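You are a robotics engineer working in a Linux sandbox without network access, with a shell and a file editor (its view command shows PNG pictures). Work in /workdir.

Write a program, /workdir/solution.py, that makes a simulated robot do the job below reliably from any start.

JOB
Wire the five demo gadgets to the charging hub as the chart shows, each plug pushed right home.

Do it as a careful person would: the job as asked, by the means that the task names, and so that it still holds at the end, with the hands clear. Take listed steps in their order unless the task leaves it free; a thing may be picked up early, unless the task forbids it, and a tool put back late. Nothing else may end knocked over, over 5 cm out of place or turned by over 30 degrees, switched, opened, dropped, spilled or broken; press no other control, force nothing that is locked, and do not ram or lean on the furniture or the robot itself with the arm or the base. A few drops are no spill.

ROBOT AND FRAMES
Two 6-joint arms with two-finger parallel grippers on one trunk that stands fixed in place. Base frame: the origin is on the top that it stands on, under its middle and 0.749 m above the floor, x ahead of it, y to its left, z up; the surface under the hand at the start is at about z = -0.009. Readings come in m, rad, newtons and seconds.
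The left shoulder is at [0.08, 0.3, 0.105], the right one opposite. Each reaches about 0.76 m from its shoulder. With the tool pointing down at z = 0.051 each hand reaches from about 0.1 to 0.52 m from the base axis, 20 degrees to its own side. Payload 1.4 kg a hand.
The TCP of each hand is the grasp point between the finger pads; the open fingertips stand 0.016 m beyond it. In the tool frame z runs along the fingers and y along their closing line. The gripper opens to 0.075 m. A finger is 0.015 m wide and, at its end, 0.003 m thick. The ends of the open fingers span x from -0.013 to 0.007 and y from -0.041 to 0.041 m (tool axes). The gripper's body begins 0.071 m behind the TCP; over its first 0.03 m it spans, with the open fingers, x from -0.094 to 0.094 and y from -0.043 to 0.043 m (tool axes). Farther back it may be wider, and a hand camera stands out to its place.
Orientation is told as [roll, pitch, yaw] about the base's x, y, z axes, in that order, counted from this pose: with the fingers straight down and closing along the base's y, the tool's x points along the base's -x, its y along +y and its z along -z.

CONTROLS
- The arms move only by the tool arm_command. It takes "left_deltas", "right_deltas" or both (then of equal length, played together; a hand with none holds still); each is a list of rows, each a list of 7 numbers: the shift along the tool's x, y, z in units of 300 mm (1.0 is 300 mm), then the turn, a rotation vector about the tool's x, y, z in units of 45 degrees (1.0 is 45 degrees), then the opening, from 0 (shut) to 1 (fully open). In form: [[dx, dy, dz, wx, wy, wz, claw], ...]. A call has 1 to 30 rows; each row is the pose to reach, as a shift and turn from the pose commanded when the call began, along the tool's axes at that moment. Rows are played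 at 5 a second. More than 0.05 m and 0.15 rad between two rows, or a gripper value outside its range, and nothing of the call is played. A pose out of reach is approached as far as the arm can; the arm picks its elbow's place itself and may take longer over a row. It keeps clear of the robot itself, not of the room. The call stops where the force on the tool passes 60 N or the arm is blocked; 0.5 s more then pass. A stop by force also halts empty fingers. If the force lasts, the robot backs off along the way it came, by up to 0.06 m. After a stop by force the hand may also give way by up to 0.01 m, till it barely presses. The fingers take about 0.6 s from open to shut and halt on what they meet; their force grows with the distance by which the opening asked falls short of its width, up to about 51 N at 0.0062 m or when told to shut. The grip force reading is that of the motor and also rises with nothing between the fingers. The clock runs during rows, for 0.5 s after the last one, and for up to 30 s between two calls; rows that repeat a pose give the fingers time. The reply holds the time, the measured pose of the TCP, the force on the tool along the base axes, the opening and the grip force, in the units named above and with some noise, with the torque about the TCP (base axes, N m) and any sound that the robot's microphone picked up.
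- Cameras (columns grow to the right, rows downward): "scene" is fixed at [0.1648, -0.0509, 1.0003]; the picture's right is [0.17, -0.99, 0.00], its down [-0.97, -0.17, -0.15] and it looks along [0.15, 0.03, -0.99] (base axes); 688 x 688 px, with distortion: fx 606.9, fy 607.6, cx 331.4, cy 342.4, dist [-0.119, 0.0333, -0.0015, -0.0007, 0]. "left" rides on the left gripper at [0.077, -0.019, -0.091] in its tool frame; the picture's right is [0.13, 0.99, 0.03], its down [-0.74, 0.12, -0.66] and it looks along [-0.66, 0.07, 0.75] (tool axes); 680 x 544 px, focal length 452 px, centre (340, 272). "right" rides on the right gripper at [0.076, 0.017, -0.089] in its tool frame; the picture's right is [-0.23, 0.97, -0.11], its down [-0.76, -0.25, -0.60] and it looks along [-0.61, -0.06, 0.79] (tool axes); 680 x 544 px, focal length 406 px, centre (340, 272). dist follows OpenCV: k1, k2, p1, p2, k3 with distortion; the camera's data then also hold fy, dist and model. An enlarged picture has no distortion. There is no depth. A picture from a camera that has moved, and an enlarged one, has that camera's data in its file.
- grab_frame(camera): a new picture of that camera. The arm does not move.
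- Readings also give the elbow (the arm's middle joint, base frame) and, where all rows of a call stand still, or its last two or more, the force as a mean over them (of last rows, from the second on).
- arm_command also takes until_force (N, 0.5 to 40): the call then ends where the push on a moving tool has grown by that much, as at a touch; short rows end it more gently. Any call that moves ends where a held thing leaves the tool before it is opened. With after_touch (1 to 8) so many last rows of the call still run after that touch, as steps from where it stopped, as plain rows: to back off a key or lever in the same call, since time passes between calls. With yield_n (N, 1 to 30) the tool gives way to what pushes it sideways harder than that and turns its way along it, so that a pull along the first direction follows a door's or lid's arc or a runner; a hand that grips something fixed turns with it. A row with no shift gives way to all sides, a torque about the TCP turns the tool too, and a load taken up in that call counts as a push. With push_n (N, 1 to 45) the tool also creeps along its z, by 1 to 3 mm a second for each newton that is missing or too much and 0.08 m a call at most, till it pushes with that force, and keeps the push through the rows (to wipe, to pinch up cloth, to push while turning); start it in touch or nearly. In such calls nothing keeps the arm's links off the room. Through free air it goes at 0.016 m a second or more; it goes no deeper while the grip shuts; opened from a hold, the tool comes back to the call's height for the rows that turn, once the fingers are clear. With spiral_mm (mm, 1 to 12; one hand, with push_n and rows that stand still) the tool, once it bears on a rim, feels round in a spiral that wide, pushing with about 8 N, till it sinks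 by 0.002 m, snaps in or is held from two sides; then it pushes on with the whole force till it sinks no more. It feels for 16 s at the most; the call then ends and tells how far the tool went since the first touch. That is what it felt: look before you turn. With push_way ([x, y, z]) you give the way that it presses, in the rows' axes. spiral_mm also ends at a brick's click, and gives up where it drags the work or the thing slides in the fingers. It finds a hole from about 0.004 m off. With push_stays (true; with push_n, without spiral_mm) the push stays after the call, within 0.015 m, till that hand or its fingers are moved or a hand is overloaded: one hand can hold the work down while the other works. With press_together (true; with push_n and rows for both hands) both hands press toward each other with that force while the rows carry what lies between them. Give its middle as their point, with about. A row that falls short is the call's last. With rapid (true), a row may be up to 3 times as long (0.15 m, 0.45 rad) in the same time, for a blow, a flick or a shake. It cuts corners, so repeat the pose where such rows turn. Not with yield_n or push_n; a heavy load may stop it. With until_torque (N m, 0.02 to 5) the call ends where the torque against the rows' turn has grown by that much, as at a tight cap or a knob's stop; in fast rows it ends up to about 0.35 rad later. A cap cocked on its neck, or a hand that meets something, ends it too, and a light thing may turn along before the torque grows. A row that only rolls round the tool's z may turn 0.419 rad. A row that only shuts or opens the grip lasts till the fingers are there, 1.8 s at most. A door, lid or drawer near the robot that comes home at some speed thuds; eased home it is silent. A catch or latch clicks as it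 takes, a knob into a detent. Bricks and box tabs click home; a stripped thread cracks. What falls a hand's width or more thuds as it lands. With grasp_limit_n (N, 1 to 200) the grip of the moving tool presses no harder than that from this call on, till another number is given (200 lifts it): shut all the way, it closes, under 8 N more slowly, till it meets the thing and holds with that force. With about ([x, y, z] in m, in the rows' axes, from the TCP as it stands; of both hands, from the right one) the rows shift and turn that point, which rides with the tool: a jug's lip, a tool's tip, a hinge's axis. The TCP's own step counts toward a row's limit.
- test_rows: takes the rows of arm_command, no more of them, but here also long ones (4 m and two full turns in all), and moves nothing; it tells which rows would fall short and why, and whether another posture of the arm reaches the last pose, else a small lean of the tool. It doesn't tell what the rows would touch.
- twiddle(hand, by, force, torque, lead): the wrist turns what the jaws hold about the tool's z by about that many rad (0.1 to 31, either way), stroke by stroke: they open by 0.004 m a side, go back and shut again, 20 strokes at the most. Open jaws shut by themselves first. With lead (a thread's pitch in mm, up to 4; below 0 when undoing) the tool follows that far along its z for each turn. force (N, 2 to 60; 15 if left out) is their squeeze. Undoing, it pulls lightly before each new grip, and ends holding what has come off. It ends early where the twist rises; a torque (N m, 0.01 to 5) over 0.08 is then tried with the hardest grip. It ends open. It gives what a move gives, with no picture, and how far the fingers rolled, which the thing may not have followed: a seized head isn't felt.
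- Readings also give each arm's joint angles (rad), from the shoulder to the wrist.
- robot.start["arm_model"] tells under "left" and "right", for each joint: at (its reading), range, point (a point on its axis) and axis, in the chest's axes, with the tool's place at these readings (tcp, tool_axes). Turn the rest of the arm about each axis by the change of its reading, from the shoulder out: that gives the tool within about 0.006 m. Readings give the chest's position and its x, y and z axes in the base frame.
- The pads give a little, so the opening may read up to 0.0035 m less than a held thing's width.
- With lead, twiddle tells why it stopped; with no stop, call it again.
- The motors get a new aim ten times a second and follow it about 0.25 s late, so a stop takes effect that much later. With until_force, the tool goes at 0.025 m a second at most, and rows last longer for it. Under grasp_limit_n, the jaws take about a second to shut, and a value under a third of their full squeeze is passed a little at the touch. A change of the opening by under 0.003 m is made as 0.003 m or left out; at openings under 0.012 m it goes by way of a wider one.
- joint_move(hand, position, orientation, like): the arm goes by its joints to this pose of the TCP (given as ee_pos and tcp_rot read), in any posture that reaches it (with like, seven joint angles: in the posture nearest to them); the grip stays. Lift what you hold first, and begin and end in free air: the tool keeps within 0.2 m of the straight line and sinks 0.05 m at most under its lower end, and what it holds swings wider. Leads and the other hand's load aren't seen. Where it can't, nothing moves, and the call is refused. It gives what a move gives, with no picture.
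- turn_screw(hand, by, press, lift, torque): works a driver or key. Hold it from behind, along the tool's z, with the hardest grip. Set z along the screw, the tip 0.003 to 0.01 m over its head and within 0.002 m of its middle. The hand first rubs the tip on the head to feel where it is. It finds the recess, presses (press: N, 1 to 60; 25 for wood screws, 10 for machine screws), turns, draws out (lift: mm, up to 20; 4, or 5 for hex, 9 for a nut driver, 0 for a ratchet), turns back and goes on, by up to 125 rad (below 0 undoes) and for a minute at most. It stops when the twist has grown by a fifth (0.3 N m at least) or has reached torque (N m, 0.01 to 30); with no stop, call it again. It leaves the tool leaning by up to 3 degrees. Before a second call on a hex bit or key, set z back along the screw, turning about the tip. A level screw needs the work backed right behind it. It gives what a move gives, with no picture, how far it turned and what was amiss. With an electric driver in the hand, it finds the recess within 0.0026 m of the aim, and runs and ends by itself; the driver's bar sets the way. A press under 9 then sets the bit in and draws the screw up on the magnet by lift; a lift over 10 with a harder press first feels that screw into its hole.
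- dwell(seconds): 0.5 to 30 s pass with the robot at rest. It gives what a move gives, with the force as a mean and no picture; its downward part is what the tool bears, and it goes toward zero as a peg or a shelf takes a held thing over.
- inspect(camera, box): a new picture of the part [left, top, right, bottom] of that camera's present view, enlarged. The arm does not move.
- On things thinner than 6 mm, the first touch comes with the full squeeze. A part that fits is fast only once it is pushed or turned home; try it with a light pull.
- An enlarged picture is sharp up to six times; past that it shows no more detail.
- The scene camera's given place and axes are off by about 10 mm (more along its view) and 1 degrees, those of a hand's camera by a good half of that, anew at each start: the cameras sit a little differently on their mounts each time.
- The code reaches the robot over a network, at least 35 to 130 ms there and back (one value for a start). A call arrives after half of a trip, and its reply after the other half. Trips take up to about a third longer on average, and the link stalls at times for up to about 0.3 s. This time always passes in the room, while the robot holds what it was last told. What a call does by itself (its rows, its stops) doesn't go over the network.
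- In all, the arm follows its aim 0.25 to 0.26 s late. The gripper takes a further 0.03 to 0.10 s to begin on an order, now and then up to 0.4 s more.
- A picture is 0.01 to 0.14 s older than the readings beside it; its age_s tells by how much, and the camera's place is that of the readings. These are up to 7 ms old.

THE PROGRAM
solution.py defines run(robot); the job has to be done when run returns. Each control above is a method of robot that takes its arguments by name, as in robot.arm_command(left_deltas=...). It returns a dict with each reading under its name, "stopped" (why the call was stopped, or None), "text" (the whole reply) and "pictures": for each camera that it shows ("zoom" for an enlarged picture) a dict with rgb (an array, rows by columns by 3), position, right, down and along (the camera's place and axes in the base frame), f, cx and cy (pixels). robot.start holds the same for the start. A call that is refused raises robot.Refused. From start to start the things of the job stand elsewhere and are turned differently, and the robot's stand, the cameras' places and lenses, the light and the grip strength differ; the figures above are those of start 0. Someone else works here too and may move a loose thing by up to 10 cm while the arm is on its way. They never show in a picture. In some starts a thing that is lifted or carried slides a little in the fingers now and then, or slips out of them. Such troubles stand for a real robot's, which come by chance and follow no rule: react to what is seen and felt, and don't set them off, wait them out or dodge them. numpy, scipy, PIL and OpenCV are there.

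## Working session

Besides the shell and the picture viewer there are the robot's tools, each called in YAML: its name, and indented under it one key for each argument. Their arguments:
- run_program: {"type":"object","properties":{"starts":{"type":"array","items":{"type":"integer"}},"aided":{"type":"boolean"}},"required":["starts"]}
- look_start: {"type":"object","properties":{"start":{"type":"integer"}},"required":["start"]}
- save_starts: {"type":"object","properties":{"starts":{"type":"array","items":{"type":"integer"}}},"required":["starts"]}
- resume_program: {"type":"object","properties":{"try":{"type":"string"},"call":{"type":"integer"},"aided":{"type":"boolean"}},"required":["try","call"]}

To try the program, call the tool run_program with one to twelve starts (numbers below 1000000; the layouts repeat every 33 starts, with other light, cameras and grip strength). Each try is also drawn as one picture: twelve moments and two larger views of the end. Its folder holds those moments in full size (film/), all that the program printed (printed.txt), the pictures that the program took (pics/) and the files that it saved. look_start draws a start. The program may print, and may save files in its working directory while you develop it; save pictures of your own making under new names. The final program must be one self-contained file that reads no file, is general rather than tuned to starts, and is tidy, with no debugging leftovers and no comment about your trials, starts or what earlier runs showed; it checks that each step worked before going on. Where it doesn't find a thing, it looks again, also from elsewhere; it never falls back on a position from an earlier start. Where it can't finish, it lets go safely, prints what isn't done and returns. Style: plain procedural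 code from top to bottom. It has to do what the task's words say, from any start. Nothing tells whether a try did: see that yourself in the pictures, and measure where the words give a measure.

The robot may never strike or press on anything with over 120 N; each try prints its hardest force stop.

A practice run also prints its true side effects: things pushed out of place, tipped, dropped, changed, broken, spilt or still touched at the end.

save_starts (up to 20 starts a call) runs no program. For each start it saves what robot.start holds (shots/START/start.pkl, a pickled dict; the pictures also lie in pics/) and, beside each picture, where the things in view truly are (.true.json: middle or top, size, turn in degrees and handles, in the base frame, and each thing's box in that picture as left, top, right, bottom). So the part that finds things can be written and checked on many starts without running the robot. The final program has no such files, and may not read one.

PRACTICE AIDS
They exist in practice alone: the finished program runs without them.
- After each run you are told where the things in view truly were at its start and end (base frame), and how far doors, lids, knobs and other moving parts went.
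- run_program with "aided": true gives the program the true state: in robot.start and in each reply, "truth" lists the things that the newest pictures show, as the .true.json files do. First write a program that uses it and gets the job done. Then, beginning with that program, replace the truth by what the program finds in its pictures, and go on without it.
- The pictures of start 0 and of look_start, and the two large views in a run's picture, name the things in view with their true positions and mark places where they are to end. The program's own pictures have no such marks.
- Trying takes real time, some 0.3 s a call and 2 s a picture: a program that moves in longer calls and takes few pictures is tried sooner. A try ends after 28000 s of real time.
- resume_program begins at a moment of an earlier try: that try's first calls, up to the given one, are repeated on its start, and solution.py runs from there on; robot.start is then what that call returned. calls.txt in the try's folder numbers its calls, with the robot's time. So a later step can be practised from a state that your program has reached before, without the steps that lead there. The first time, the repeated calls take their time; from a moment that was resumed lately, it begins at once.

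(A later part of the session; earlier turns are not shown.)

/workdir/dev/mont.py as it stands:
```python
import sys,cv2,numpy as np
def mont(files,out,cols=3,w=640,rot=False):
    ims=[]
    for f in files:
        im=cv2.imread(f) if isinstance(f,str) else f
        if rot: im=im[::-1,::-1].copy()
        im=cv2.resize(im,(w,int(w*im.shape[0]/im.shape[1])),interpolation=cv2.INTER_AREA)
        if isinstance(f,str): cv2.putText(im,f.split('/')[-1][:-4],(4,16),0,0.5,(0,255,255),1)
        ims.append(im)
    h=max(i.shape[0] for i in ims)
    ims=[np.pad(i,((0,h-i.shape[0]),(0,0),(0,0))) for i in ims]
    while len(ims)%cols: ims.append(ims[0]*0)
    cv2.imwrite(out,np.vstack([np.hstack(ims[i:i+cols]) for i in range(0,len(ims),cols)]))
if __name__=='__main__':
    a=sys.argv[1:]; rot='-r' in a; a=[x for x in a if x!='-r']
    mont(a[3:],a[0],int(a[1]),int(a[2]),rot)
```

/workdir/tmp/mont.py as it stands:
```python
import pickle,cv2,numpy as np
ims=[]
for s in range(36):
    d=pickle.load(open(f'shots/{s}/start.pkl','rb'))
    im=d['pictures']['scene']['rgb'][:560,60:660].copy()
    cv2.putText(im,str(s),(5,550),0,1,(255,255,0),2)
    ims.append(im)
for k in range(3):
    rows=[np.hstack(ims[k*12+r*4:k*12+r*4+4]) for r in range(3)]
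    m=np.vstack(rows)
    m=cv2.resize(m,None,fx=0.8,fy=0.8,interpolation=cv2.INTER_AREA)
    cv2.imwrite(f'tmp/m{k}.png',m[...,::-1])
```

```bash
cd /workdir && cat dev/env.py dev/tail.py dev/t2.py; cat dev/kin.py
```

```text
import glob,pickle,sys,json,time
for f in sorted(glob.glob('/workdir/src/*.py')): exec(compile(open(f).read(),f,'exec'))
sys.path.insert(0,'/workdir/dev')
from mont import mont
np.set_printoptions(precision=4,suppress=True,linewidth=200)
def mm(v, d=1): return np.round(np.asarray(v,float) * 1000, d).tolist()
def dg(v, d=1): return np.round(np.degrees(v), d).tolist()
def dump(*a): pass
S17=[0,2,5,7,11,14,18,21,25,27,29,31]
def D17(s): return pickle.load(open(f'/workdir/runs/017_start{s}/D.pkl','rb'))
def bgr(x): return np.ascontiguousarray(np.clip(x,0,255).astype(np.uint8)[...,::-1]) if x.ndim==3 else cv2.cvtColor(np.clip(x,0,255).astype(np.uint8),cv2.COLOR_GRAY2BGR)
def loadpic(run,n):
    f=glob.glob(f'/workdir/runs/{run}/pics/{n:03d}_*.png')[0]
    d={k:(np.array(v) if isinstance(v,list) else v) for k,v in json.load(open(f[:-4]+'.json')).items()}
    d['rgb']=cv2.imread(f)[...,::-1].copy(); return d
def gridlines(im,rows,cols,st=20):
    im=bgr(im); tol=abs(rows[1]-rows[0])*600
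    for v in range(-600,600,st):
        i=np.argmin(abs(rows*1000-v))
        if abs(rows[i]*1000-v)<tol: im[i,::4]=(0,255,255); cv2.putText(im,str(v),(0,int(i)-2),0,0.4,(0,0,255),1)
        j=np.argmin(abs(cols*1000-v))
        if abs(cols[j]*1000-v)<tol: im[::4,j]=(0,255,255); cv2.putText(im,str(v),(int(j)+1,10),0,0.35,(0,0,255),1)
    return im


import builtins, pickle, traceback
_N = [0, 0.0]
def print(*a): builtins.print('[%d %.0f]' % tuple(_N), *a, file=open('out.txt', 'a'))
def mm(v, d=1): return np.round(np.asarray(v) * 1000, d).tolist()
def dg(v, d=1): return np.round(np.degrees(v), d).tolist()
def dump(name, x): pickle.dump(x, open('%04d_%s.pkl' % (_N[0], name), 'wb'))
class _Spy:
    def __init__(s, r): s._r = r; s.start = r.start; s.truth = {}
    def __getstate__(s): return {}
    def __getattr__(s, n):
        if n.startswith('_'): raise AttributeError(n)
        f = getattr(s._r, n)
        if n == 'Refused' or not callable(f): return f
        def g(**k):
            x = f(**k); _N[0] += 1; _N[1] = x.get('t', _N[1])
            for t in x.get('truth') or []: s.truth[t['name']] = t
            for l in x['text'].splitlines():
                if l.startswith('heard'): print(l)
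            return x
        return g
_run = run
def run(robot):
    np.set_printoptions(precision=4, suppress=True, linewidth=200)
    try: _run(_Spy(robot))
    except Exception: print(traceback.format_exc()); builtins.print(traceback.format_exc()[-600:])
exec(open('/workdir/dev/env.py').read())
ims=[]
for s in S17:
    D=D17(s); rig=find_hub(D['tiles'])
    for n in('left','right'):
        pic,p,R,tl=D['survey',n]; pic.update(p=p,R=R,gap=0.075); t0=time.time()
        E=lean_of_hand(pic,rig); pic=turned(pic,E,p)
        c,q=find_ports(pic,rig); o=c-UP*PORT_HEIGHT; out=[]
        for k in ((2,1,0) if n=='left' else (0,-1,-2)):
            e=o+rig['axes']@(GADGET_SOCKET*[1,k,1]); t=min((turned(t,E,p) for t in tl),key=lambda t:abs((project(t,e)-[340,272])/[340,272]).max())
            r={kind:find_socket(t,rig,kind,1,e,0.014) for kind in('small','round')}
            kind='round' if k%2 else 'small'
            out.append('%s %.2f/%.2f'%(mm((r[kind][0]-e)@rig['axes'],0),r[kind][1],r['small' if k%2 else 'round'][1]))
        print(s,n[0],mm((o-rig['origin'])@rig['axes'],0),'%.2f'%q,*out,'%.1fs'%(time.time()-t0))
def arm_geometry(model, chest):
    pt=np.array(model['point'])+chest; ax=np.array(model['axis']); R=np.array(model['tool_axes']).T
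    tcp=np.array(model['tcp'])+chest
    wrist=pt[6]+ax[6]*((pt[5]-pt[6])@ax[6])
    g=dict(base=pt[0],shoulder=(np.linalg.norm((pt[1]-pt[0])[:2]),pt[1,2]),upper=np.linalg.norm(pt[3]-pt[1]),fore=np.linalg.norm(pt[4]-pt[3]),
           link=np.linalg.norm(wrist-pt[4]),wrist=R.T@(wrist-tcp),range=np.array(model['range']),zero=np.zeros(7),
           sign=np.array([np.sign(ax[0,2]),-1,0,-1,-1,np.sign(ax[5,0]),np.sign(ax[6,2])]))
    g['zero']=np.array(model['at'])-joint_angles(g,tcp,R)
    return g
def joint_angles(g,p,R):
    w=p+R@g['wrist']-[*g['base'][:2],0]
    yaw=np.arctan2(w[1],w[0]); c,s=np.cos(yaw),np.sin(yaw)
    L=np.array([[c,s,0],[-s,c,0],[0,0,1]])@R
    side=np.arcsin(np.clip(L[1,2],-1,1)); dip=np.arctan2(L[2,2],L[0,2])
    r=np.hypot(w[0],w[1])-g['link']*np.cos(dip)-g['shoulder'][0]; z=w[2]-g['link']*np.sin(dip)-g['shoulder'][1]
    a,b=g['upper'],g['fore']; k=(r*r+z*z-a*a-b*b)/(2*a*b)
    if abs(k)>1: return None
    bend=-np.arccos(k); lift=np.arctan2(z,r)-np.arctan2(b*np.sin(bend),a+b*np.cos(bend))
    ahead=np.array([-np.sin(dip),0,np.cos(dip)])
    roll=np.arctan2(np.cross(ahead,-L[:,0])@-L[:,2],ahead@-L[:,0])
    return g['zero']+g['sign']*np.array([yaw,lift,0,bend,dip-lift-bend,side,roll])
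def margin(g,p,R):
    q=joint_angles(g,np.array(p),R)
    if q is None: return -9
    m=np.minimum(q-g['range'][:,0],g['range'][:,1]-q); m[2]=9
    m[3]=min(m[3],q[3]-g['zero'][3]-0.3)
    return m.min()
def tool_pose(g,q):
    yaw,lift,_,bend,nod,side,roll=(q-g['zero'])*g['sign']; dip=lift+bend+nod
    r=g['shoulder'][0]+g['upper']*np.cos(lift)+g['fore']*np.cos(lift+bend)+g['link']*np.cos(dip)
    z=g['shoulder'][1]+g['upper']*np.sin(lift)+g['fore']*np.sin(lift+bend)+g['link']*np.sin(dip)
    tz=np.array([np.cos(side)*np.cos(dip),np.sin(side),np.cos(side)*np.sin(dip)])
    tx=-Rot.from_rotvec(-tz*roll).apply([-np.sin(dip),0,np.cos(dip)])
    Z=Rot.from_euler('z',yaw).as_matrix(); R=Z@np.column_stack([tx,np.cross(tz,tx),tz])
    return Z@[r,0,z]+[*g['base'][:2],0]-R@g['wrist'],R
DB=np.array([3.5,9,0,6,3.5,7,5])*1e-3
def fine(b,h,T,R,n=4,tol=0.0005,v=False):
    g=b.G[h]; off=getattr(b,'off',np.zeros(3))
    if np.linalg.norm(T-b.cmd[h][0])>0.02 or np.linalg.norm(R-b.cmd[h][1])>0.08: b.move(h,T+off,R)
    for i in range(n):
        qd=joint_angles(g,T+off,R)
        play(b,h,[tool_pose(g,qd+DB*a) for a in (1.6,-1.4,1.25,-1.1,1.0,-.9,.8,-.6,0)])
        e=T-b.pose(h)[0]
        if v: print('  fine',np.round(e*1000,1))
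        if np.linalg.norm(e)<tol: break
        off=off+e*(1 if np.linalg.norm(e)>0.002 else 0.5)
    b.off=off
def setup(robot):
    b=B(robot); b.G={h:arm_geometry(ARM[h],np.array([0,0,0.105])) for h in('left','right')}
    return b
ARM= {'left': {'at': [0.0082, 0.44, 0.0, 1.32558, 1.38876, 1.56504, 0.00908], 'range': [[-2.58309, 3.01942], [-1.53589, 2.05949], [0.0, 0.0], [0.03491, 3.05433], [-1.53589, 1.53589], [0.03491, 3.10669], [-2.05949, 2.05949]], 'point': [[0.06, 0.3, -0.0409], [0.08, 0.2998, 0.0], [0.08, 0.2998, 0.0], [0.1925, 0.2989, 0.2389], [0.4444, 0.2968, 0.2503], [0.483, 0.2965, 0.1758], [0.443, 0.2966, 0.141]], 'axis': [[0.0, 0.0, -1.0], [0.0083, 1.0, 0.0], [0.0, 0.0, 0.0], [0.0083, 1.0, 0.0], [0.0083, 1.0, 0.0], [0.9999, -0.0083, -0.0128], [0.0128, 0.0056, 0.9999]], 'slides': [False, False, False, False, False, False, False], 'tcp': [0.3974, 0.2959, 0.0106], 'tool_axes': [[-0.9999, -0.0009, 0.0128], [-0.0009, 1.0, -0.0056], [-0.0128, -0.0056, -0.9999]]}, 'right': {'at': [0.00698, 0.45885, 0.0, 1.28404, 1.42977, 1.56434, 0.01047], 'range': [[-2.58309, 3.01942], [-1.53589, 2.05949], [0.0, 0.0], [0.03491, 3.05433], [-1.53589, 1.53589], [0.03491, 3.10669], [-2.05949, 2.05949]], 'point': [[0.06, -0.3, -0.0409], [0.08, -0.2998, 0.0], [0.08, -0.2998, 0.0], [0.1969, -0.299, 0.2367], [0.4486, -0.2972, 0.2539], [0.4857, -0.297, 0.1787], [0.4452, -0.2971, 0.1446]], 'axis': [[0.0, 0.0, 1.0], [-0.0071, 1.0, 0.0], [0.0, 0.0, 0.0], [-0.0071, 1.0, 0.0], [-0.0071, 1.0, 0.0], [-0.9995, -0.0071, 0.0312], [-0.0312, 0.0062, -0.9995]], 'slides': [False, False, False, False, False, False, False], 'tcp': [0.3971, -0.2961, 0.0151], 'tool_axes': [[-0.9995, 0.0035, 0.0312], [0.0037, 1.0, 0.0061], [-0.0312, 0.0062, -0.9995]]}}
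def jac(g,q,pt):
    p,R=tool_pose(g,q); J=np.zeros((6,7))
    for j in range(7):
        p2,R2=tool_pose(g,q+1e-5*np.eye(7)[j]); J[:,j]=np.r_[p2+R2@pt-p-R@pt,Rot.from_matrix(R2@R.T).as_rotvec()]/1e-5
    return J
```

View /workdir/start0/pics/000_scene.png

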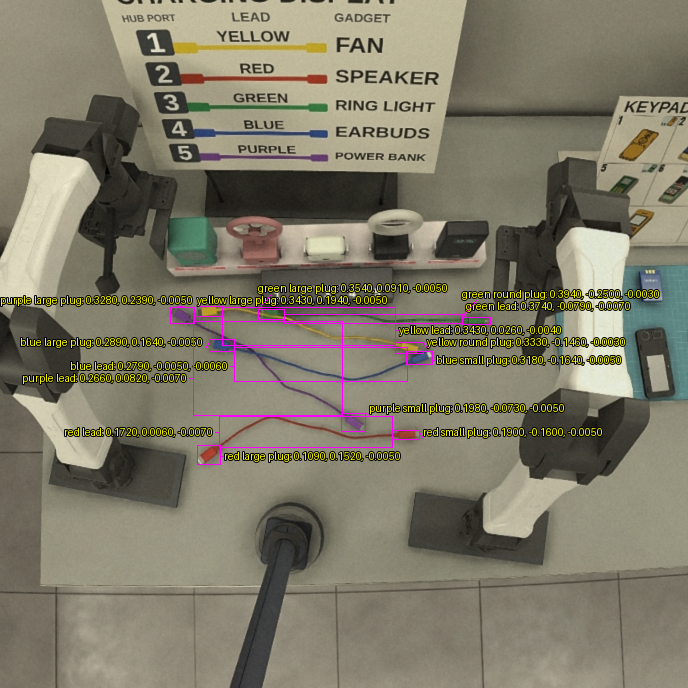

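```bash
cd /workdir && ls dev runs tmp | head -150; cat dev/e15.py; cat dev/e14.py; cat dev/mont.py v.sh
```

```text
dev:
base.py
e1.py
e10.py
e11.py
e12.py
e13.py
e14.py
e15.py
e2.py
e3.py
e4.py
e5.py
e6.py
e7.py
e8.py
e9.py
env.py
kin.py
mont.py
t1.py
t2.py
tail.py
vis0.py

runs:
002_start1
004_start0
005_start0
006_start0
007_start0
008_start0
009_start0
009_start1
009_start3
010_start0
011_start0
012_start0
013_start0
014_start0
015_start0
016_start0
017_start0
017_start11
017_start14
017_start18
017_start2
017_start21
017_start25
017_start27
017_start29
017_start31
017_start5
017_start7
018_start18
019_start18
020_start18

tmp:
a.png
b.png
c.py
c2.py
k.py
m0.png
m1.png
m2.png
mont.py
tr.py
tr2.py
def run(robot):
    L,Rr=A=[make_arm(robot,n) for n in('left','right')]; D={}
    def go(a,p,R,o=None): play(a,swing(a,a['aim'],(np.array(p),R),0.045),o)
    def pic(a): return robot.grab_frame(camera=a['name'])['pictures'][a['name']]
    park=lambda a:(np.array([0.17,0.5*a['side'],0.15]),attitude(0.5*a['side'],0.2))
    T={t['name']:t for t in robot.start['truth']}
    for a in A: move(a,np.array([0.25,a['p'][1],0.17]),attitude(0,15*DEG))
    for a in A:
        go(a,[0.2,0.08*a['side'],0.11],attitude(-90*DEG*a['side'],5*DEG),0.04); v=pic(a)
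        for o in (0.04,0.02):
            play(a,[a['aim']]*3,o)
            D['f',a['name'],o]=enlarge(robot,a['name'],v,project(v,a['p']+a['R']@[0.006,0,0.010]),2),a['p'],a['R'],a['gap']
        go(a,*park(a),0.075)
    for n,hue in (('yellow large plug',44),('purple small plug',272),('green round plug',130)):
        t=T[n]; c=np.array(t['centre']); h=np.radians(t['yaw']+90)
        for dh,tilt,z in ((90,0,0.05),(90,32,0.045),(0,0,0.05),(0,38,0.04),(180,30,0.045)):
            opts=[(joint_margin(a,c+UP*z,attitude(h+s*dh*DEG,tilt*DEG))+0.01*s,a,attitude(h+s*dh*DEG,tilt*DEG)) for a in A for s in(1,-1)]
            m,a,R=max(opts,key=lambda o:o[0])
            if m<0.1: print(n,dh,'no'); continue
            o=A[a is L]
            if np.linalg.norm(o['aim'][0]-park(o)[0])>0.01: go(o,*park(o))
            go(a,c+UP*0.09,R); move(a,c+UP*z); v=pic(a)
            g=cv2.GaussianBlur(colour_masks(v['rgb'],[hue])[0],(0,0),14); yy,xx=np.indices(g.shape); u=project(v,c); g*=np.hypot(xx-u[0],yy-u[1])<130
            u=np.array(np.unravel_index(g.argmax(),g.shape))[::-1]
            D[n,dh,tilt]=enlarge(robot,a['name'],v,u,3.3 if dh==90 or tilt==0 else 6),a['p'],a['R'],t
            move(a,c+UP*0.09)
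    pickle.dump(D,open('D.pkl','wb'))
def run(robot):
    L,Rr=A=[make_arm(robot,n) for n in('left','right')]; D={}
    def go(a,p,R): play(a,swing(a,a['aim'],(np.array(p),R),0.045))
    def pic(a): return robot.grab_frame(camera=a['name'])['pictures'][a['name']]
    for a in A: move(a,np.array([0.25,a['p'][1],0.17]),attitude(0,15*DEG))
    c=np.array([0.352,-0.018,0.0]); hd=-0.015; Z=turn(UP*hd); rig={'origin':c,'axes':Z}
    move(Rr,Rr['aim'][0],opening=0.012)
    go(L,[0.25,0.22,0.15],attitude(0,35*DEG)); move(L,L['aim'][0],opening=0.012)
    for a,v,name in ((Rr,-0.21,'bank'),(Rr,-0.105,'ring'),(L,0.21,'speaker'),(L,0.105,'fan')):
        for tilt in (54,48,43,38):
            R=attitude(hd,tilt*DEG); corner=np.array([0.006,0,0.016])
            P=c+Z@[0.0,v,0.068]
            go(a,P-R@corner,R); p=pic(a); E=lean_of_hand(p,a['p'],a['R'],a['gap'],rig)
            D[name,tilt]=p,a['p'],a['R'],E
            T=[]
            for k in range(25):
                P=P+Z[:,0]*(0.03 if k==0 else 0.004)
                move(a,P-R@corner,R,step=0.003)
                x=(a['p']+a['R']@corner-c)@Z; T.append(x[0])
                if k>2 and T[-1]-T[-3]<0.0045 or abs(a['force'][0])>12: break
            print(name,tilt,'lean',dg(turn_vector(E)),'true tilt',dg(np.arcsin((E@a['R'])[:,2]@Z[:,0])),'cmd',mm((P-c)@Z),'at',mm(x),mm(T[-5:]),a['force'])
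            pic(a)
            move(a,c+Z@[-0.01,v,0.068]-R@corner,R)
        if name=='ring': go(a,[0.2,-0.4,0.15],attitude(0,0.2))
    pickle.dump(D,open('D.pkl','wb'))
import sys,cv2,numpy as np
def mont(files,out,cols=3,w=640,rot=False):
    ims=[]
    for f in files:
        im=cv2.imread(f) if isinstance(f,str) else f
        if rot: im=im[::-1,::-1].copy()
        im=cv2.resize(im,(w,int(w*im.shape[0]/im.shape[1])),interpolation=cv2.INTER_AREA)
        if isinstance(f,str): cv2.putText(im,f.split('/')[-1][:-4],(4,16),0,0.5,(0,255,255),1)
        ims.append(im)
    h=max(i.shape[0] for i in ims)
    ims=[np.pad(i,((0,h-i.shape[0]),(0,0),(0,0))) for i in ims]
    while len(ims)%cols: ims.append(ims[0]*0)
    cv2.imwrite(out,np.vstack([np.hstack(ims[i:i+cols]) for i in range(0,len(ims),cols)]))
if __name__=='__main__':
    a=sys.argv[1:]; rot='-r' in a; a=[x for x in a if x!='-r']
    mont(a[3:],a[0],int(a[1]),int(a[2]),rot)
#!/bin/bash
# usage: v.sh cols width [run] [skip]
R=${3:-$(ls -d runs/* | tail -1)}
python3 dev/mont.py tmp/a.png $1 $2 -r $(ls $R/pics/*.png | grep -v '/000_')
```

```bash
cd /workdir && python3 dev/mont.py tmp/a.png 4 480 $(for s in 1 3 4 6 8 9 10 12 13 15 16 17; do ls shots/$s/pics/*scene.png; done); ls runs/015_start0/pics runs/019_start18/pics runs/014_start0/pics; python3 dev/mont.py tmp/b.png 4 480 -r runs/019_start18/pics/0{0,1,2}*.png; ls runs/019_start18/pics | wc -l
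```

```text
runs/014_start0/pics:
031_zoom.json
031_zoom.png
039_zoom.json
039_zoom.png
041_zoom.json
041_zoom.png
047_zoom.json
047_zoom.png
050_zoom.json
050_zoom.png
052_zoom.json
052_zoom.png
054_zoom.json
054_zoom.png
057_zoom.json
057_zoom.png
059_zoom.json
059_zoom.png
061_zoom.json
061_zoom.png
064_zoom.json
064_zoom.png
066_zoom.json
066_zoom.png
068_zoom.json
068_zoom.png
071_zoom.json
071_zoom.png
073_zoom.json
073_zoom.png
075_zoom.json
075_zoom.png
082_zoom.json
082_zoom.png
084_zoom.json
084_zoom.png
092_zoom.json
092_zoom.png
094_zoom.json
094_zoom.png
102_zoom.json
102_zoom.png
104_zoom.json
104_zoom.png
109_zoom.json
109_zoom.png
111_zoom.json
111_zoom.png
116_zoom.json
116_zoom.png
118_zoom.json
118_zoom.png
125_zoom.json
125_zoom.png
128_zoom.json
128_zoom.png
135_zoom.json
135_zoom.png
137_zoom.json
137_zoom.png

runs/015_start0/pics:
031_zoom.json
031_zoom.png
038_zoom.json
038_zoom.png
044_zoom.json
044_zoom.png
051_zoom.json
051_zoom.png
057_zoom.json
057_zoom.png
064_zoom.json
064_zoom.png
070_zoom.json
070_zoom.png
077_zoom.json
077_zoom.png
082_zoom.json
082_zoom.png
090_zoom.json
090_zoom.png
095_zoom.json
095_zoom.png
104_zoom.json
104_zoom.png
109_zoom.json
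109_zoom.png
116_zoom.json
116_zoom.png
121_zoom.json
121_zoom.png
129_zoom.json
129_zoom.png
134_zoom.json
134_zoom.png
141_zoom.json
141_zoom.png

runs/019_start18/pics:
000_left.json
000_left.png
000_right.json
000_right.png
000_scene.json
000_scene.png
008_right.json
008_right.png
023_right.json
023_right.png
027_right.json
027_right.png
042_right.json
042_right.png
045_right.json
045_right.png
060_right.json
060_right.png
063_right.json
063_right.png
074_right.json
074_right.png
077_right.json
077_right.png
094_right.json
094_right.png
097_right.json
097_right.png
113_right.json
113_right.png
117_right.json
117_right.png
133_right.json
133_right.png
137_right.json
137_right.png
152_right.json
152_right.png
156_left.json
156_left.png
177_left.json
177_left.png
180_left.json
180_left.png
200_left.json
200_left.png
203_left.json
203_left.png
222_left.json
222_left.png
225_left.json
225_left.png
244_left.json
244_left.png
247_left.json
247_left.png
268_left.json
268_left.png
271_left.json
271_left.png
291_left.json
291_left.png
294_left.json
294_left.png
315_left.json
315_left.png
318_left.json
318_left.png
337_left.json
337_left.png
70[ WARN:0@0.068] global loadsave.cpp:275 findDecoder imread_('runs/019_start18/pics/01*.png'): can't open/read file: check file path/integrity
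Traceback (most recent call last):
  File "/workdir/dev/mont.py", line 16, in <module>
    mont(a[3:],a[0],int(a[1]),int(a[2]),rot)
    ~~~~^^^^^^^^^^^^^^^^^^^^^^^^^^^^^^^^^^^^
  File "/workdir/dev/mont.py", line 6, in mont
    if rot: im=im[::-1,::-1].copy()
               ~~^^^^^^^^^^^
TypeError: 'NoneType' object is not subscriptable
```

View /workdir/tmp/a.png

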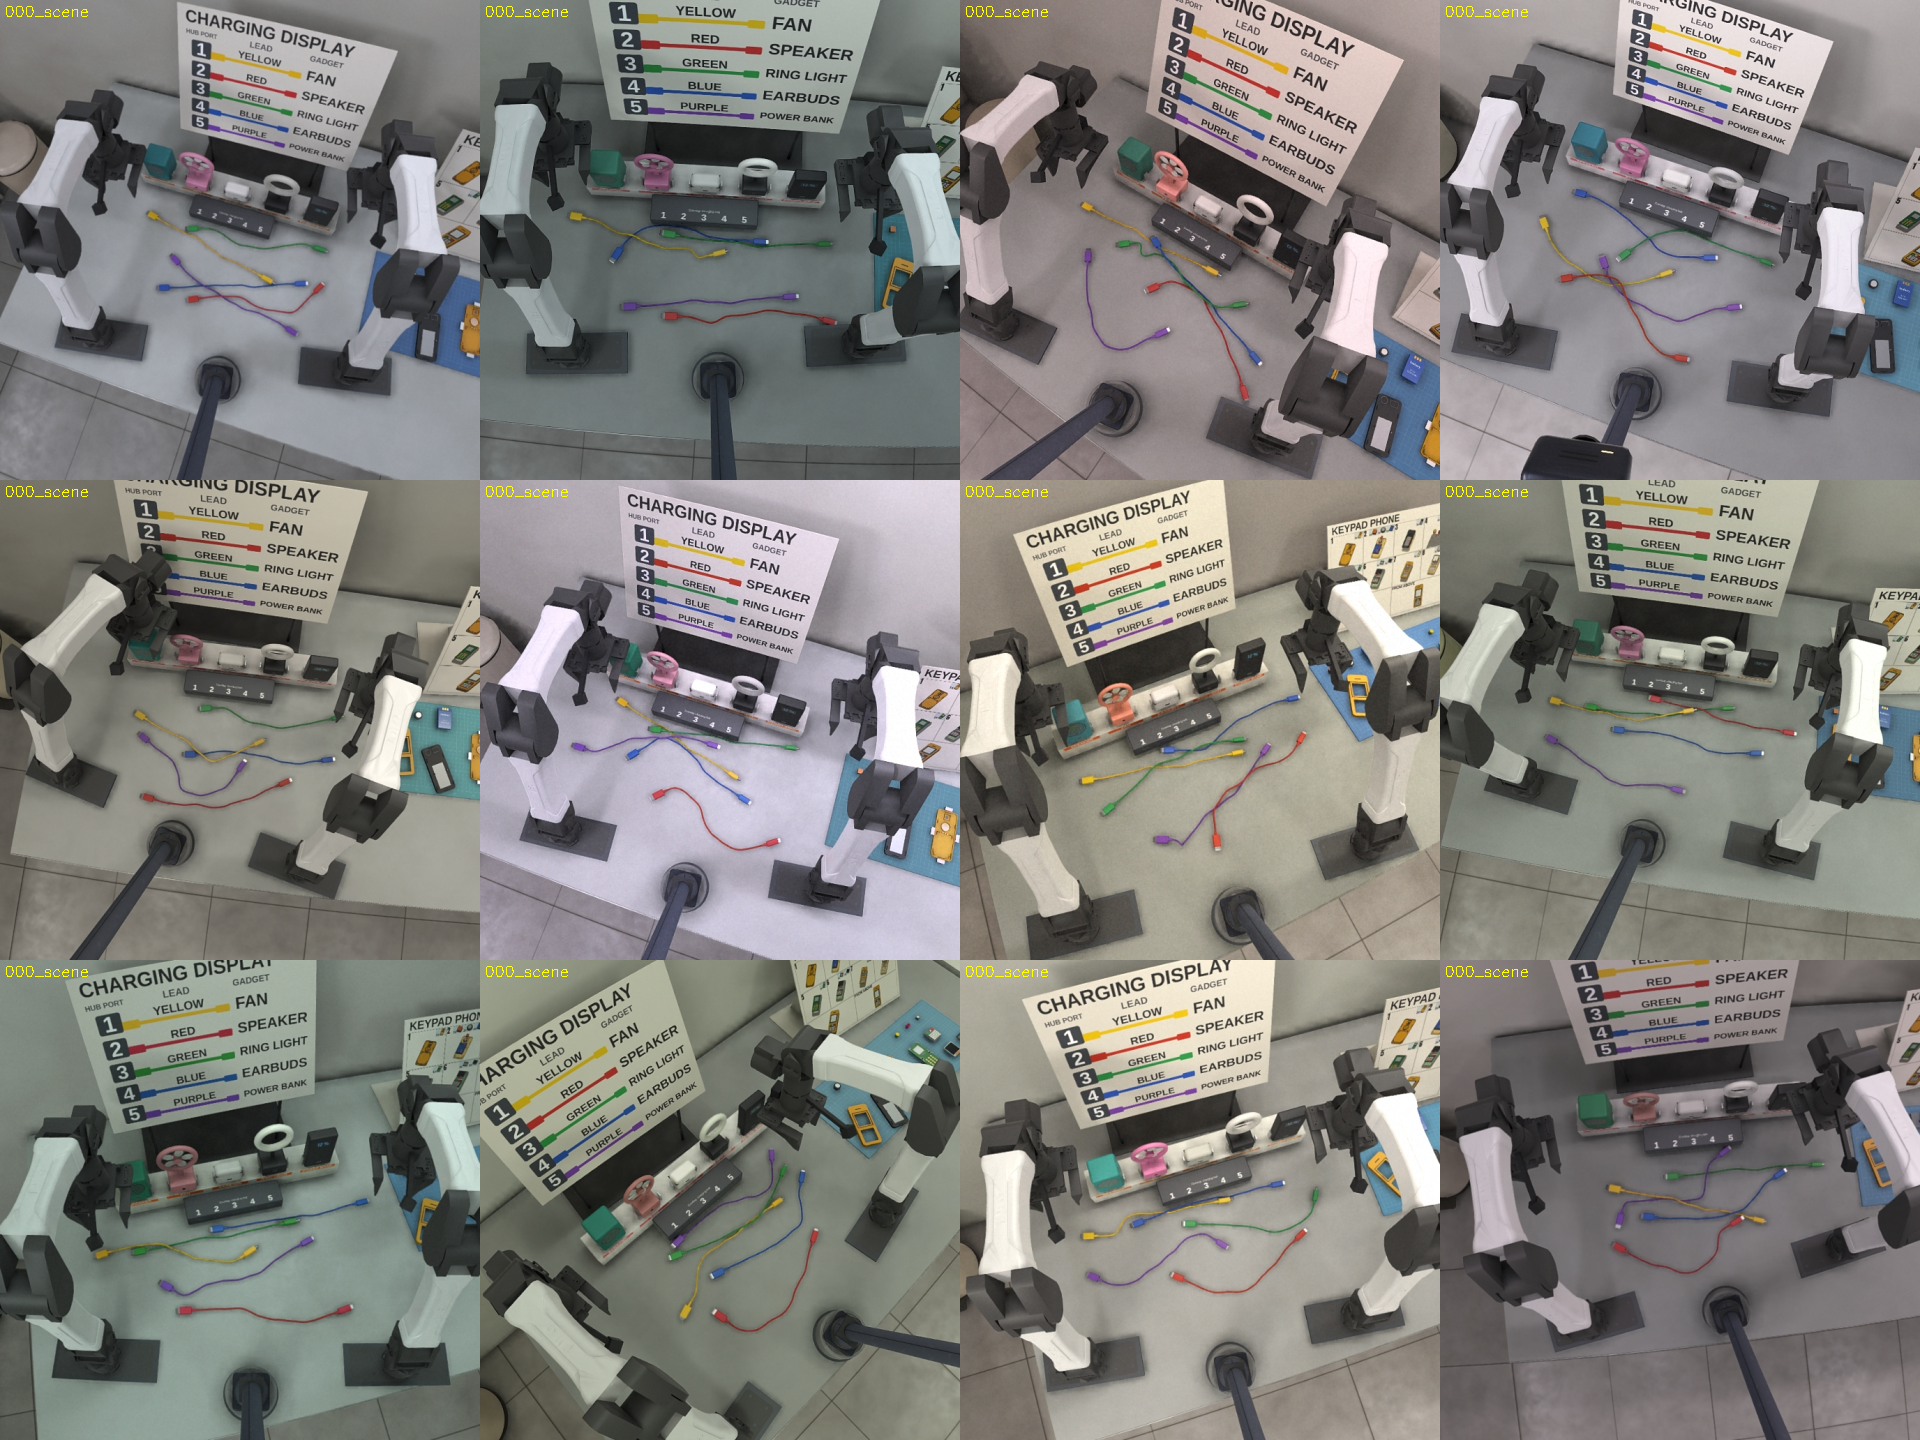

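```bash
cd /workdir && python3 dev/mont.py tmp/b.png 4 480 -r runs/019_start18/pics/{045,060,117,133,203,222,294,315}*.png runs/015_start0/pics/{031,038}*.png runs/014_start0/pics/{031,039}*.png
```

```text
(no output)
```

View /workdir/tmp/b.png

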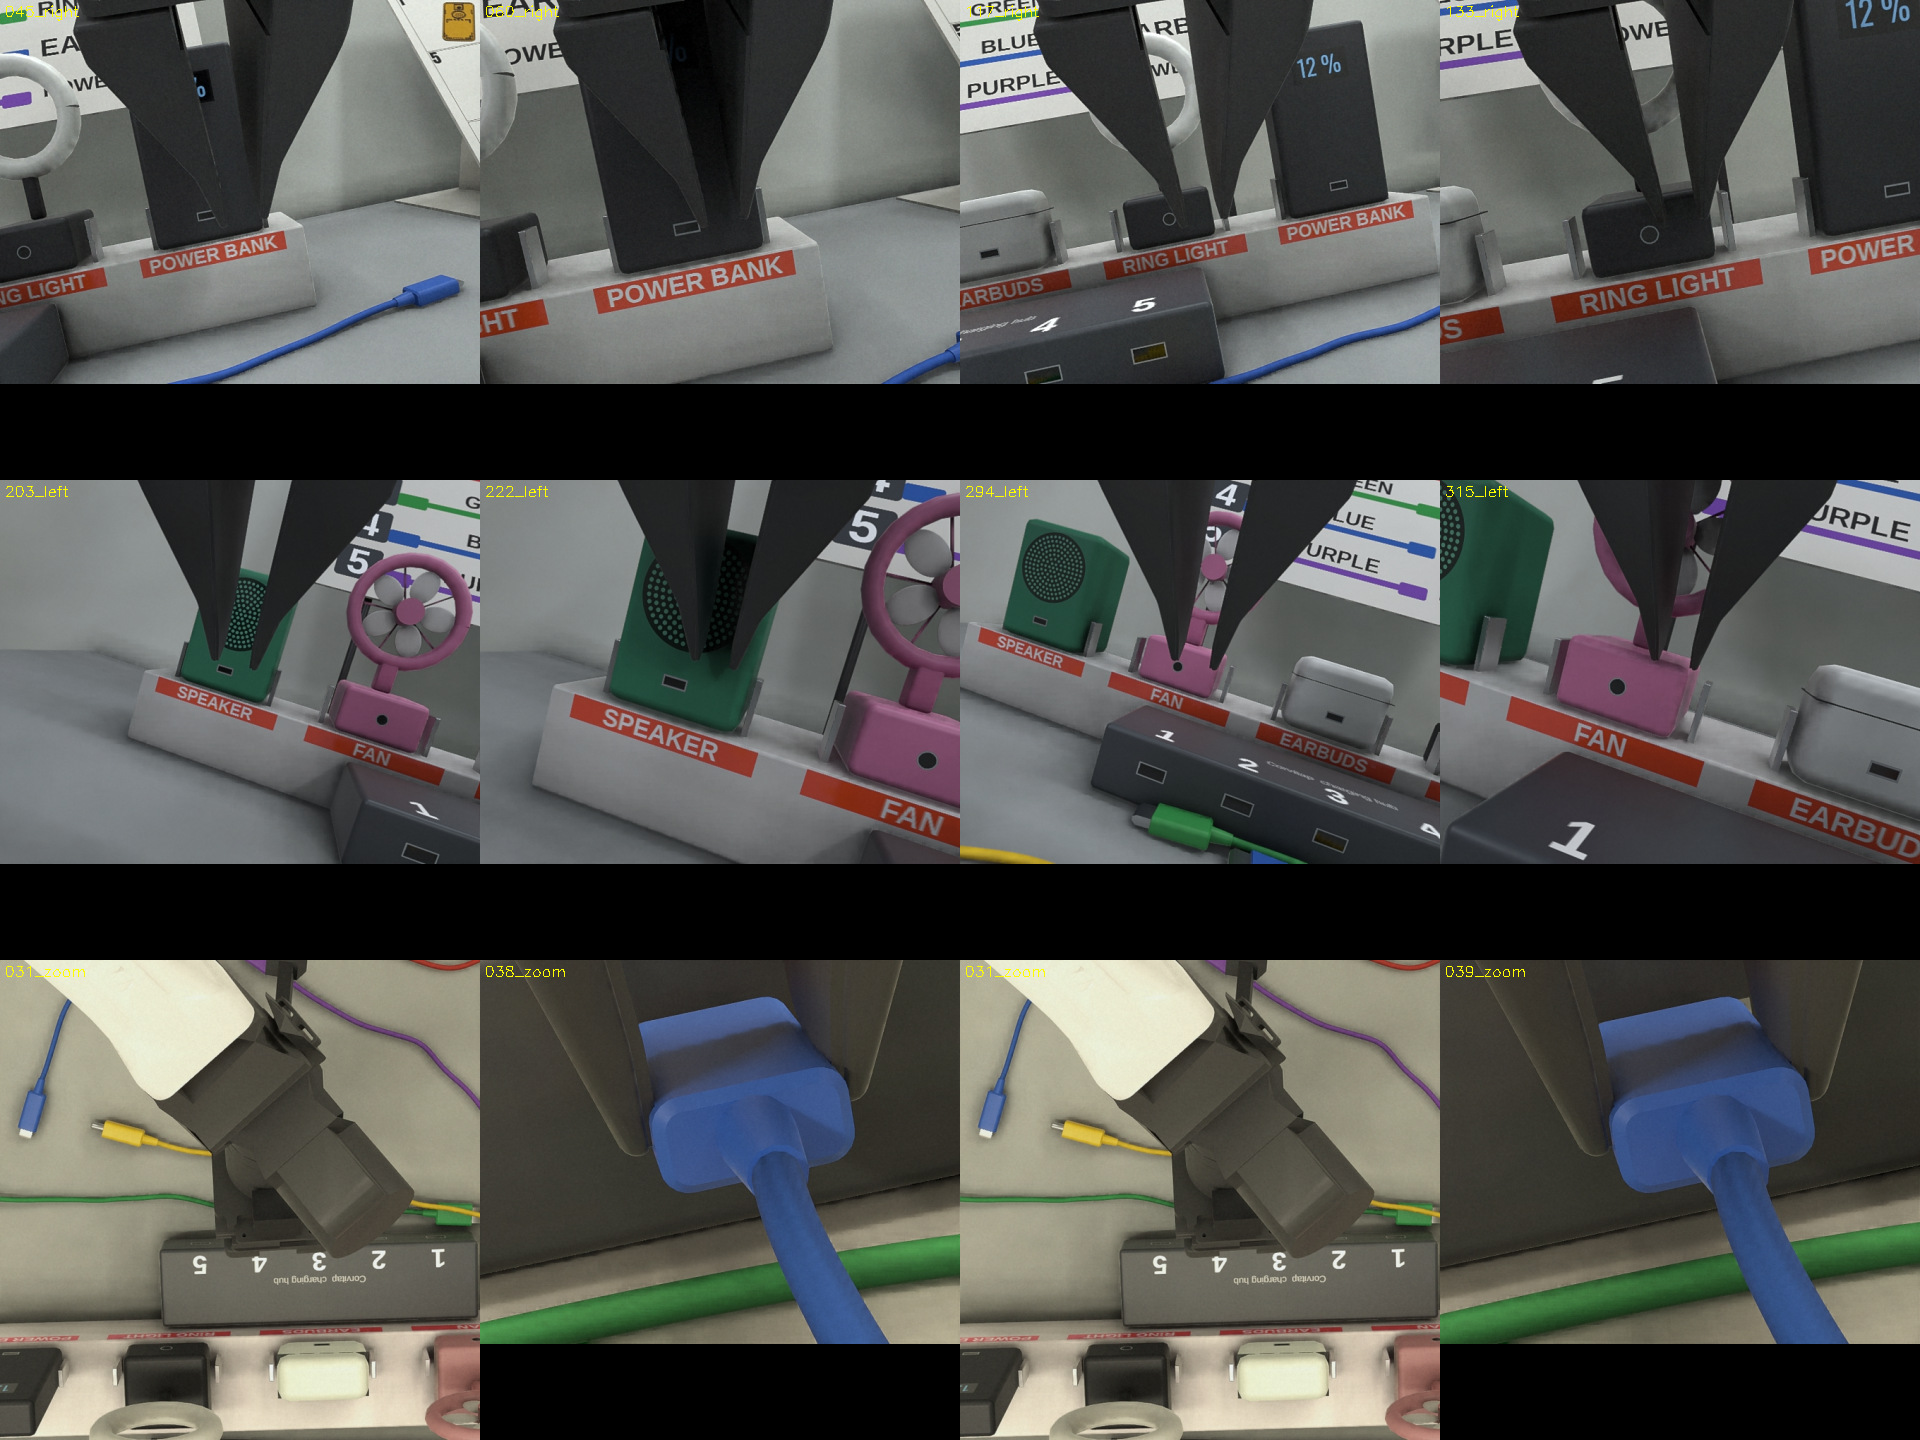

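```bash
cd /workdir && cat dev/e12.py; echo -------; cat dev/e13.py; echo ------; cat dev/base.py | head -70; cat runs/015_start0/out.txt | head -70
```

```text
def run(robot):
    b=setup(robot); h='right'; g=b.G[h]
    R=Rrpy([0,-np.radians(35),0]); P=np.array([0.30,-0.06,0.09])
    b.move(h,[0.28,-0.25,0.13],R)
    b.move(h,P,R); D=[]
    def rec(tag):
        D.append((tag,b.cmd[h],b.last))
    for k in range(8):
        b.move(h,P+[-0.015,0,-0.015],R,step=0.005); rec('A')
        b.move(h,P,R,step=0.005); rec('B')
    for k in range(8):
        b.move(h,P+[-0.015,0,-0.015],R,step=0.03); rec('A1')
        b.move(h,P,R,step=0.03); rec('B1')
    for k in range(1,41):
        b.move(h,P+np.array([1,0,1])*0.0001*k,R); rec('S')
    for k in range(1,21):
        b.move(h,P+np.array([1,0,1])*(0.004+0.001*k),R); rec('L')
    pickle.dump(D,open('D.pkl','wb'))
-------
def find_hub0(tiles):
    P=grid(UP*0.03,np.array([1.,0,0]),np.arange(0.55,0.22,-0.001),np.array([0,1.,0]),np.arange(0.4,-0.4,-0.001))
    g=mosaic(tiles,P).mean(2)
    back=cv2.morphologyEx(cv2.GaussianBlur(g,(0,0),1),cv2.MORPH_OPEN,np.ones((13,13)))
    lev=np.median(g)
    r=cv2.GaussianBlur(np.maximum(g-back,0),(0,0),3)/lev
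    ring=cv2.blur(g,(27,27))*729-cv2.blur(g,(17,17))*289
    pk=(r==cv2.dilate(r,np.ones((15,15))))&(r>0.1)&(ring/440<0.95*lev)
    pts=P[pk][:,:2]; w=r[pk]; best=(0,)
    for a in pts:
        for c in pts:
            for k in (3,4):
                d=(c-a)/k
                if not(0.034<np.hypot(*d)<0.048 and -d[1]>0.85*np.hypot(*d)): continue
                for s in range(5-k):
                    m=a+np.outer(np.arange(5)-s,d); D=np.linalg.norm(m[:,None]-pts,axis=2); i=D.argmin(1); ok=D.min(1)<0.0035
                    sc=(w[i]*ok).sum()
                    if ok.sum()>=4 and sc>best[0]: best=(sc,np.arange(5)[ok]-2,pts[i][ok])
    if len(best)==1: return None
    d,c=np.polyfit(best[1],best[2],1)
    return c,np.arctan2(d[0],-d[1]),np.hypot(*d),best[0],len(best[1])
def run(robot):
    A=[make_arm(robot,n) for n in('left','right')]; D={'start':robot.start}
    park=lambda a:(np.array([0.17,0.5*a['side'],0.15]),attitude(0.5*a['side'],0.2))
    for a in A: play(a,swing(a,a['aim'],park(a),0.045))
    for a in A: D['park',a['name']]=robot.grab_frame(camera=a['name'])['pictures'][a['name']],a['p'],a['R']
    view=robot.start['pictures']['scene']
    P=grid(UP*0,np.array([1.,0,0]),np.arange(0.56,0.0,-0.01),np.array([0,1.,0]),np.arange(0.42,-0.43,-0.01))
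    D['tiles']=take_tiles(robot,'scene',view,P,0.0007); print('tiles',len(D['tiles']))
    x=robot.grab_frame(camera='scene'); D['scene']=x['pictures']['scene']; D['truth']=x['truth']
    h=find_hub0(D['tiles']); print(h); D['hub']=h
    if h:
        c,hd=np.r_[h[0],0],h[1]; Z=turn(UP*hd); c=c-Z[:,0]*0.012
        D['chart']=enlarge(robot,'scene',view,project(view,c+Z@[0.2,0,0.21]),1.8)
        for a in A:
            n=a['name']; R=attitude(hd,35*DEG)
            for v in np.arange(0.06,0.3,0.01):
                p=c+Z@[-0.10,v*a['side'],0.135]
                if joint_margin(a,p,R)>0.1: break
            print(n,v,joint_margin(a,p,R))
            play(a,swing(a,a['aim'],(p,R),0.045))
            pic=robot.grab_frame(camera=n)['pictures'][n]
            F=grid(c,UP,np.arange(0.045,-0.02,-0.005),Z[:,1],np.arange(0.13,-0.13,-0.005))
            G=grid(c+Z[:,0]*0.06,UP,np.arange(0.08,0.015,-0.005),Z[:,1]*a['side'],np.arange(0.27,-0.06,-0.005))
            D['survey',n]=pic,a['p'],a['R'],take_tiles(robot,n,pic,np.r_[F.reshape(-1,3),G.reshape(-1,3)],0.00025)
            play(a,swing(a,a['aim'],park(a),0.045))
    pickle.dump(D,open('D.pkl','wb'))
------
import numpy as np, cv2, pickle, time
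from scipy.spatial.transform import Rotation as Rot
R0=np.diag([-1.,1,-1])
def Rrpy(r): return Rot.from_euler('xyz',r).as_matrix()@R0
def rpy(R): return Rot.from_matrix(R@R0).as_euler('xyz')
class B:
    def __init__(s,robot):
        s.r=robot; s.last=robot.start
        s.cmd={h:s.pose(h) for h in('left','right')}
        s.claw={h:min(1,s.last[h+'_gripper_width']/0.075) for h in('left','right')}
        s.log=[]
    def pose(s,h): return np.array(s.last[h+'_ee_pos']),Rrpy(s.last[h+'_tcp_rot'])
    def move(s,h,p,R=None,claw=None,step=0.03,astep=0.12,hold=0,**kw):
        p0,Rc=s.cmd[h]; p=np.array(p,float)
        if R is None: R=Rc
        if claw is not None: s.claw[h]=claw
        d=Rc.T@(p-p0); w=Rot.from_matrix(Rc.T@R).as_rotvec()
        n=max(1,int(np.ceil(max(np.linalg.norm(d)/step,np.linalg.norm(w)/astep))))
        if n+hold>30:
            s.move(h,(p0+p)/2,Rc@Rot.from_rotvec(w/2).as_matrix(),step=step,astep=astep,**kw)
            return s.move(h,p,R,step=step,astep=astep,hold=hold,**kw)
        rows=[[*(d*k/n/0.3),*(w*k/n/(np.pi/4)),s.claw[h]] for k in list(range(1,n+1))+[n]*hold]
        s.last=s.r.arm_command(**{h+'_deltas':[[float(x) for x in r] for r in rows]},**kw)
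        s.cmd[h]=(p,R)
        return s.last
    def show(s,h,tag=''):
        p,R=s.pose(h); pc,Rc=s.cmd[h]
        print(tag,h,'t',s.last['t'],'pos',np.round(p*1000,1),'err',np.round((p-pc)*1000,1),'aerr',np.round(np.degrees(Rot.from_matrix(R@Rc.T).as_rotvec()),1),'F',s.last[h+'_contact_force'],'T',s.last[h+'_torque'],'w',s.last[h+'_gripper_width'],s.last[h+'_finger_force'],'stop',s.last['stopped'])
    def pic(s,c,tag='',box=None):
        r=s.r.grab_frame(camera=c) if box is None else s.r.inspect(camera=c,box=[int(b) for b in box])
        s.log.append((tag,c,r))
        return r
    def save(s,n='log.pkl'): pickle.dump(s.log,open(n,'wb'))
def servo(b,h,p,R,n=6,tol=0.0004,gain=0.8,v=False):
    for i in range(n):
        pm,Rm=b.pose(h); e=p-pm; w=Rot.from_matrix(R@Rm.T).as_rotvec()
        if v: print('  servo',i,np.round(e*1000,1),np.round(np.degrees(w),1))
        if np.linalg.norm(e)<tol and np.linalg.norm(w)<0.01: break
        pc,Rc=b.cmd[h]; g=1 if i==0 else gain
        b.move(h,pc+g*e,Rot.from_rotvec(g*w).as_matrix()@Rc)
def hd(a): return np.array([np.cos(a),np.sin(a),0]),np.array([-np.sin(a),np.cos(a),0])
TIP=np.array([0,0,0.016])
def tr(r,n): return [{k:t[k] for k in('centre','yaw','tilt','foot_top_z')} for t in r['truth'] if t['name']==n]
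def play(b,h,poses,**kw):
    p0,Rc=b.cmd[h]
    rows=[[float(x) for x in [*(Rc.T@(p-p0)/0.3),*(Rot.from_matrix(Rc.T@R).as_rotvec()/(np.pi/4)),b.claw[h]]] for p,R in poses]
    b.last=b.r.arm_command(**{h+'_deltas':rows},**kw); b.cmd[h]=poses[-1]
    return b.last
def proj(c,p):
    v=np.array(p)-c['position']; z=v@c['along']; return np.stack([c['cx']+c['f']*(v@c['right'])/z,c['cy']+c['f']*(v@c['down'])/z],-1)
def onplane(c,uv,z):
    d=c['along']+c['right']*(uv[0]-c['cx'])/c['f']+c['down']*(uv[1]-c['cy'])/c['f']; return c['position']+d*(z-c['position'][2])/d[2]
def zoomat(b,h,c,p,w=130):
    u,v=proj(c,p); H,W=c['rgb'].shape[:2]; hh=w*H/W
    u=np.clip(u,w/2,W-w/2); v=np.clip(v,hh/2,H-hh/2)
    return b.pic(h,'',[u-w/2,v-hh/2,u+w/2,v+hh/2])
(0, 0) [-3.7 -0.   0.2] [ 0.4 -0.3  2.1] ([0.37, -0.045, 0.013], -79.0, 90) [ 1.2 -0.4  2.1] [ 1.  -1.1  1.5] [ 0.7 -3.2  1.6] ([0.371, -0.048, 0.012], -79.0, 90)
(2, 0) [-4.7  1.9 -0.9] [-1.5  2.2  0.9] ([0.368, -0.043, 0.012], -79.0, 90) [1.  2.1 2.5] [1.1 0.2 2. ] [ 1.  -1.4  1.8] ([0.371, -0.046, 0.012], -79.0, 90)
(-2, 0) [-4.6 -2.4 -0.9] [ 0.4 -1.5  4.1] ([0.371, -0.046, 0.015], -79.0, 90) [ 1.1 -1.8  3.2] [ 1.  -3.   3.1] [ 0.9 -5.4  2.5] ([0.372, -0.05, 0.013], -79.0, 89)
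(1, 1) [-3.4  1.4  0.6] [0.1 1.5 3.7] ([0.37, -0.043, 0.014], -79.0, 90) [0.9 1.1 3.8] [ 0.9 -0.9  3.2] [ 0.9 -3.5  2.8] ([0.371, -0.048, 0.013], -79.0, 90)
(1, -1) [-4.3  1.  -0.4] [0.4 1.9 0.9] ([0.37, -0.043, 0.012], -78.0, 90) [1.  1.1 1. ] [ 1.5 -0.4  0.7] [ 2.2 -1.8  0.6] ([0.372, -0.046, 0.011], -78.0, 87)
  pulled 1 [-7.   0.8 -2.5]
(0, 2) [-3.6 -0.3  3.5] [-0.1  0.6  4.7] ([0.37, -0.044, 0.015], -78.0, 87) [1.1 0.  5.4] [ 0.9 -2.   4.9] [ 1.  -3.2  4.5] ([0.371, -0.047, 0.015], -78.0, 86)
(0, -2) [-4.8 -1.4 -2.3] [-0.3  0.3 -0.2] ([0.37, -0.045, 0.01], -78.0, 87) [1.3 0.3 0.1] [ 1.5 -0.7  0.5] [ 2.5 -1.5  0.2] ([0.372, -0.046, 0.011], -78.0, 87)
  pulled 1 [-5.3  0.5 -2.3]
(3, 0) [-4.4  3.3  0.2] [-0.   3.8  2.4] ([0.369, -0.041, 0.013], -78.0, 87) [1.2 3.  2.5] [1.1 2.3 2. ] [1.1 1.5 1.9] ([0.37, -0.043, 0.012], -78.0, 87)
[-1.9  3.   0.2]
[  4.1   0.4 -11. ] ([0.371, -0.045, 0.01], -73.0, 92) t: 212.1
left_ee_pos: [0.2997, 0.4209, 0.1501]
left_tcp_rot: [0.003, -0.291, 0.007]
left_contact_force: [1.7, -0.1, 0.7]
left_mean force: [1.31, 0.33, 0.88]
left_torque: [0.01, 0.0, 0.0]
left_gripper_width: 0.075
left_finger_force: 0.0
left_joint angles: [-0.475, -0.103, 0.0, 1.81, 1.169, 1.445, -0.45]
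left_elbow: [0.054, 0.2971, 0.368]
right_ee_pos: [0.3684, -0.0408, 0.0279]
right_tcp_rot: [-0.1, -0.361, 0.284]
right_contact_force: [-10.9, -5.5, -4.1]
right_mean force: [-9.47, -3.9, 0.34]
right_torque: [0.02, 0.14, -0.01]
right_gripper_width: 0.0141
right_finger_force: 50.9
right_joint angles: [0.754, 0.442, 0.0, 1.67, 0.749, 1.822, 0.452]
right_elbow: [0.157, -0.2091, 0.3439]
right joints allow a turn about the tool's z of: [1.571, -2.618]
the right tool went since the first touch: [0.0045, -0.0001, -0.0003]
chest position: [0.0001, -0.0001, 0.1051]
chest axes: [[1.0, 0.0, 0.0], [0.0, 1.0, 0.0], [0.0, 0.0, 1.0]]
```

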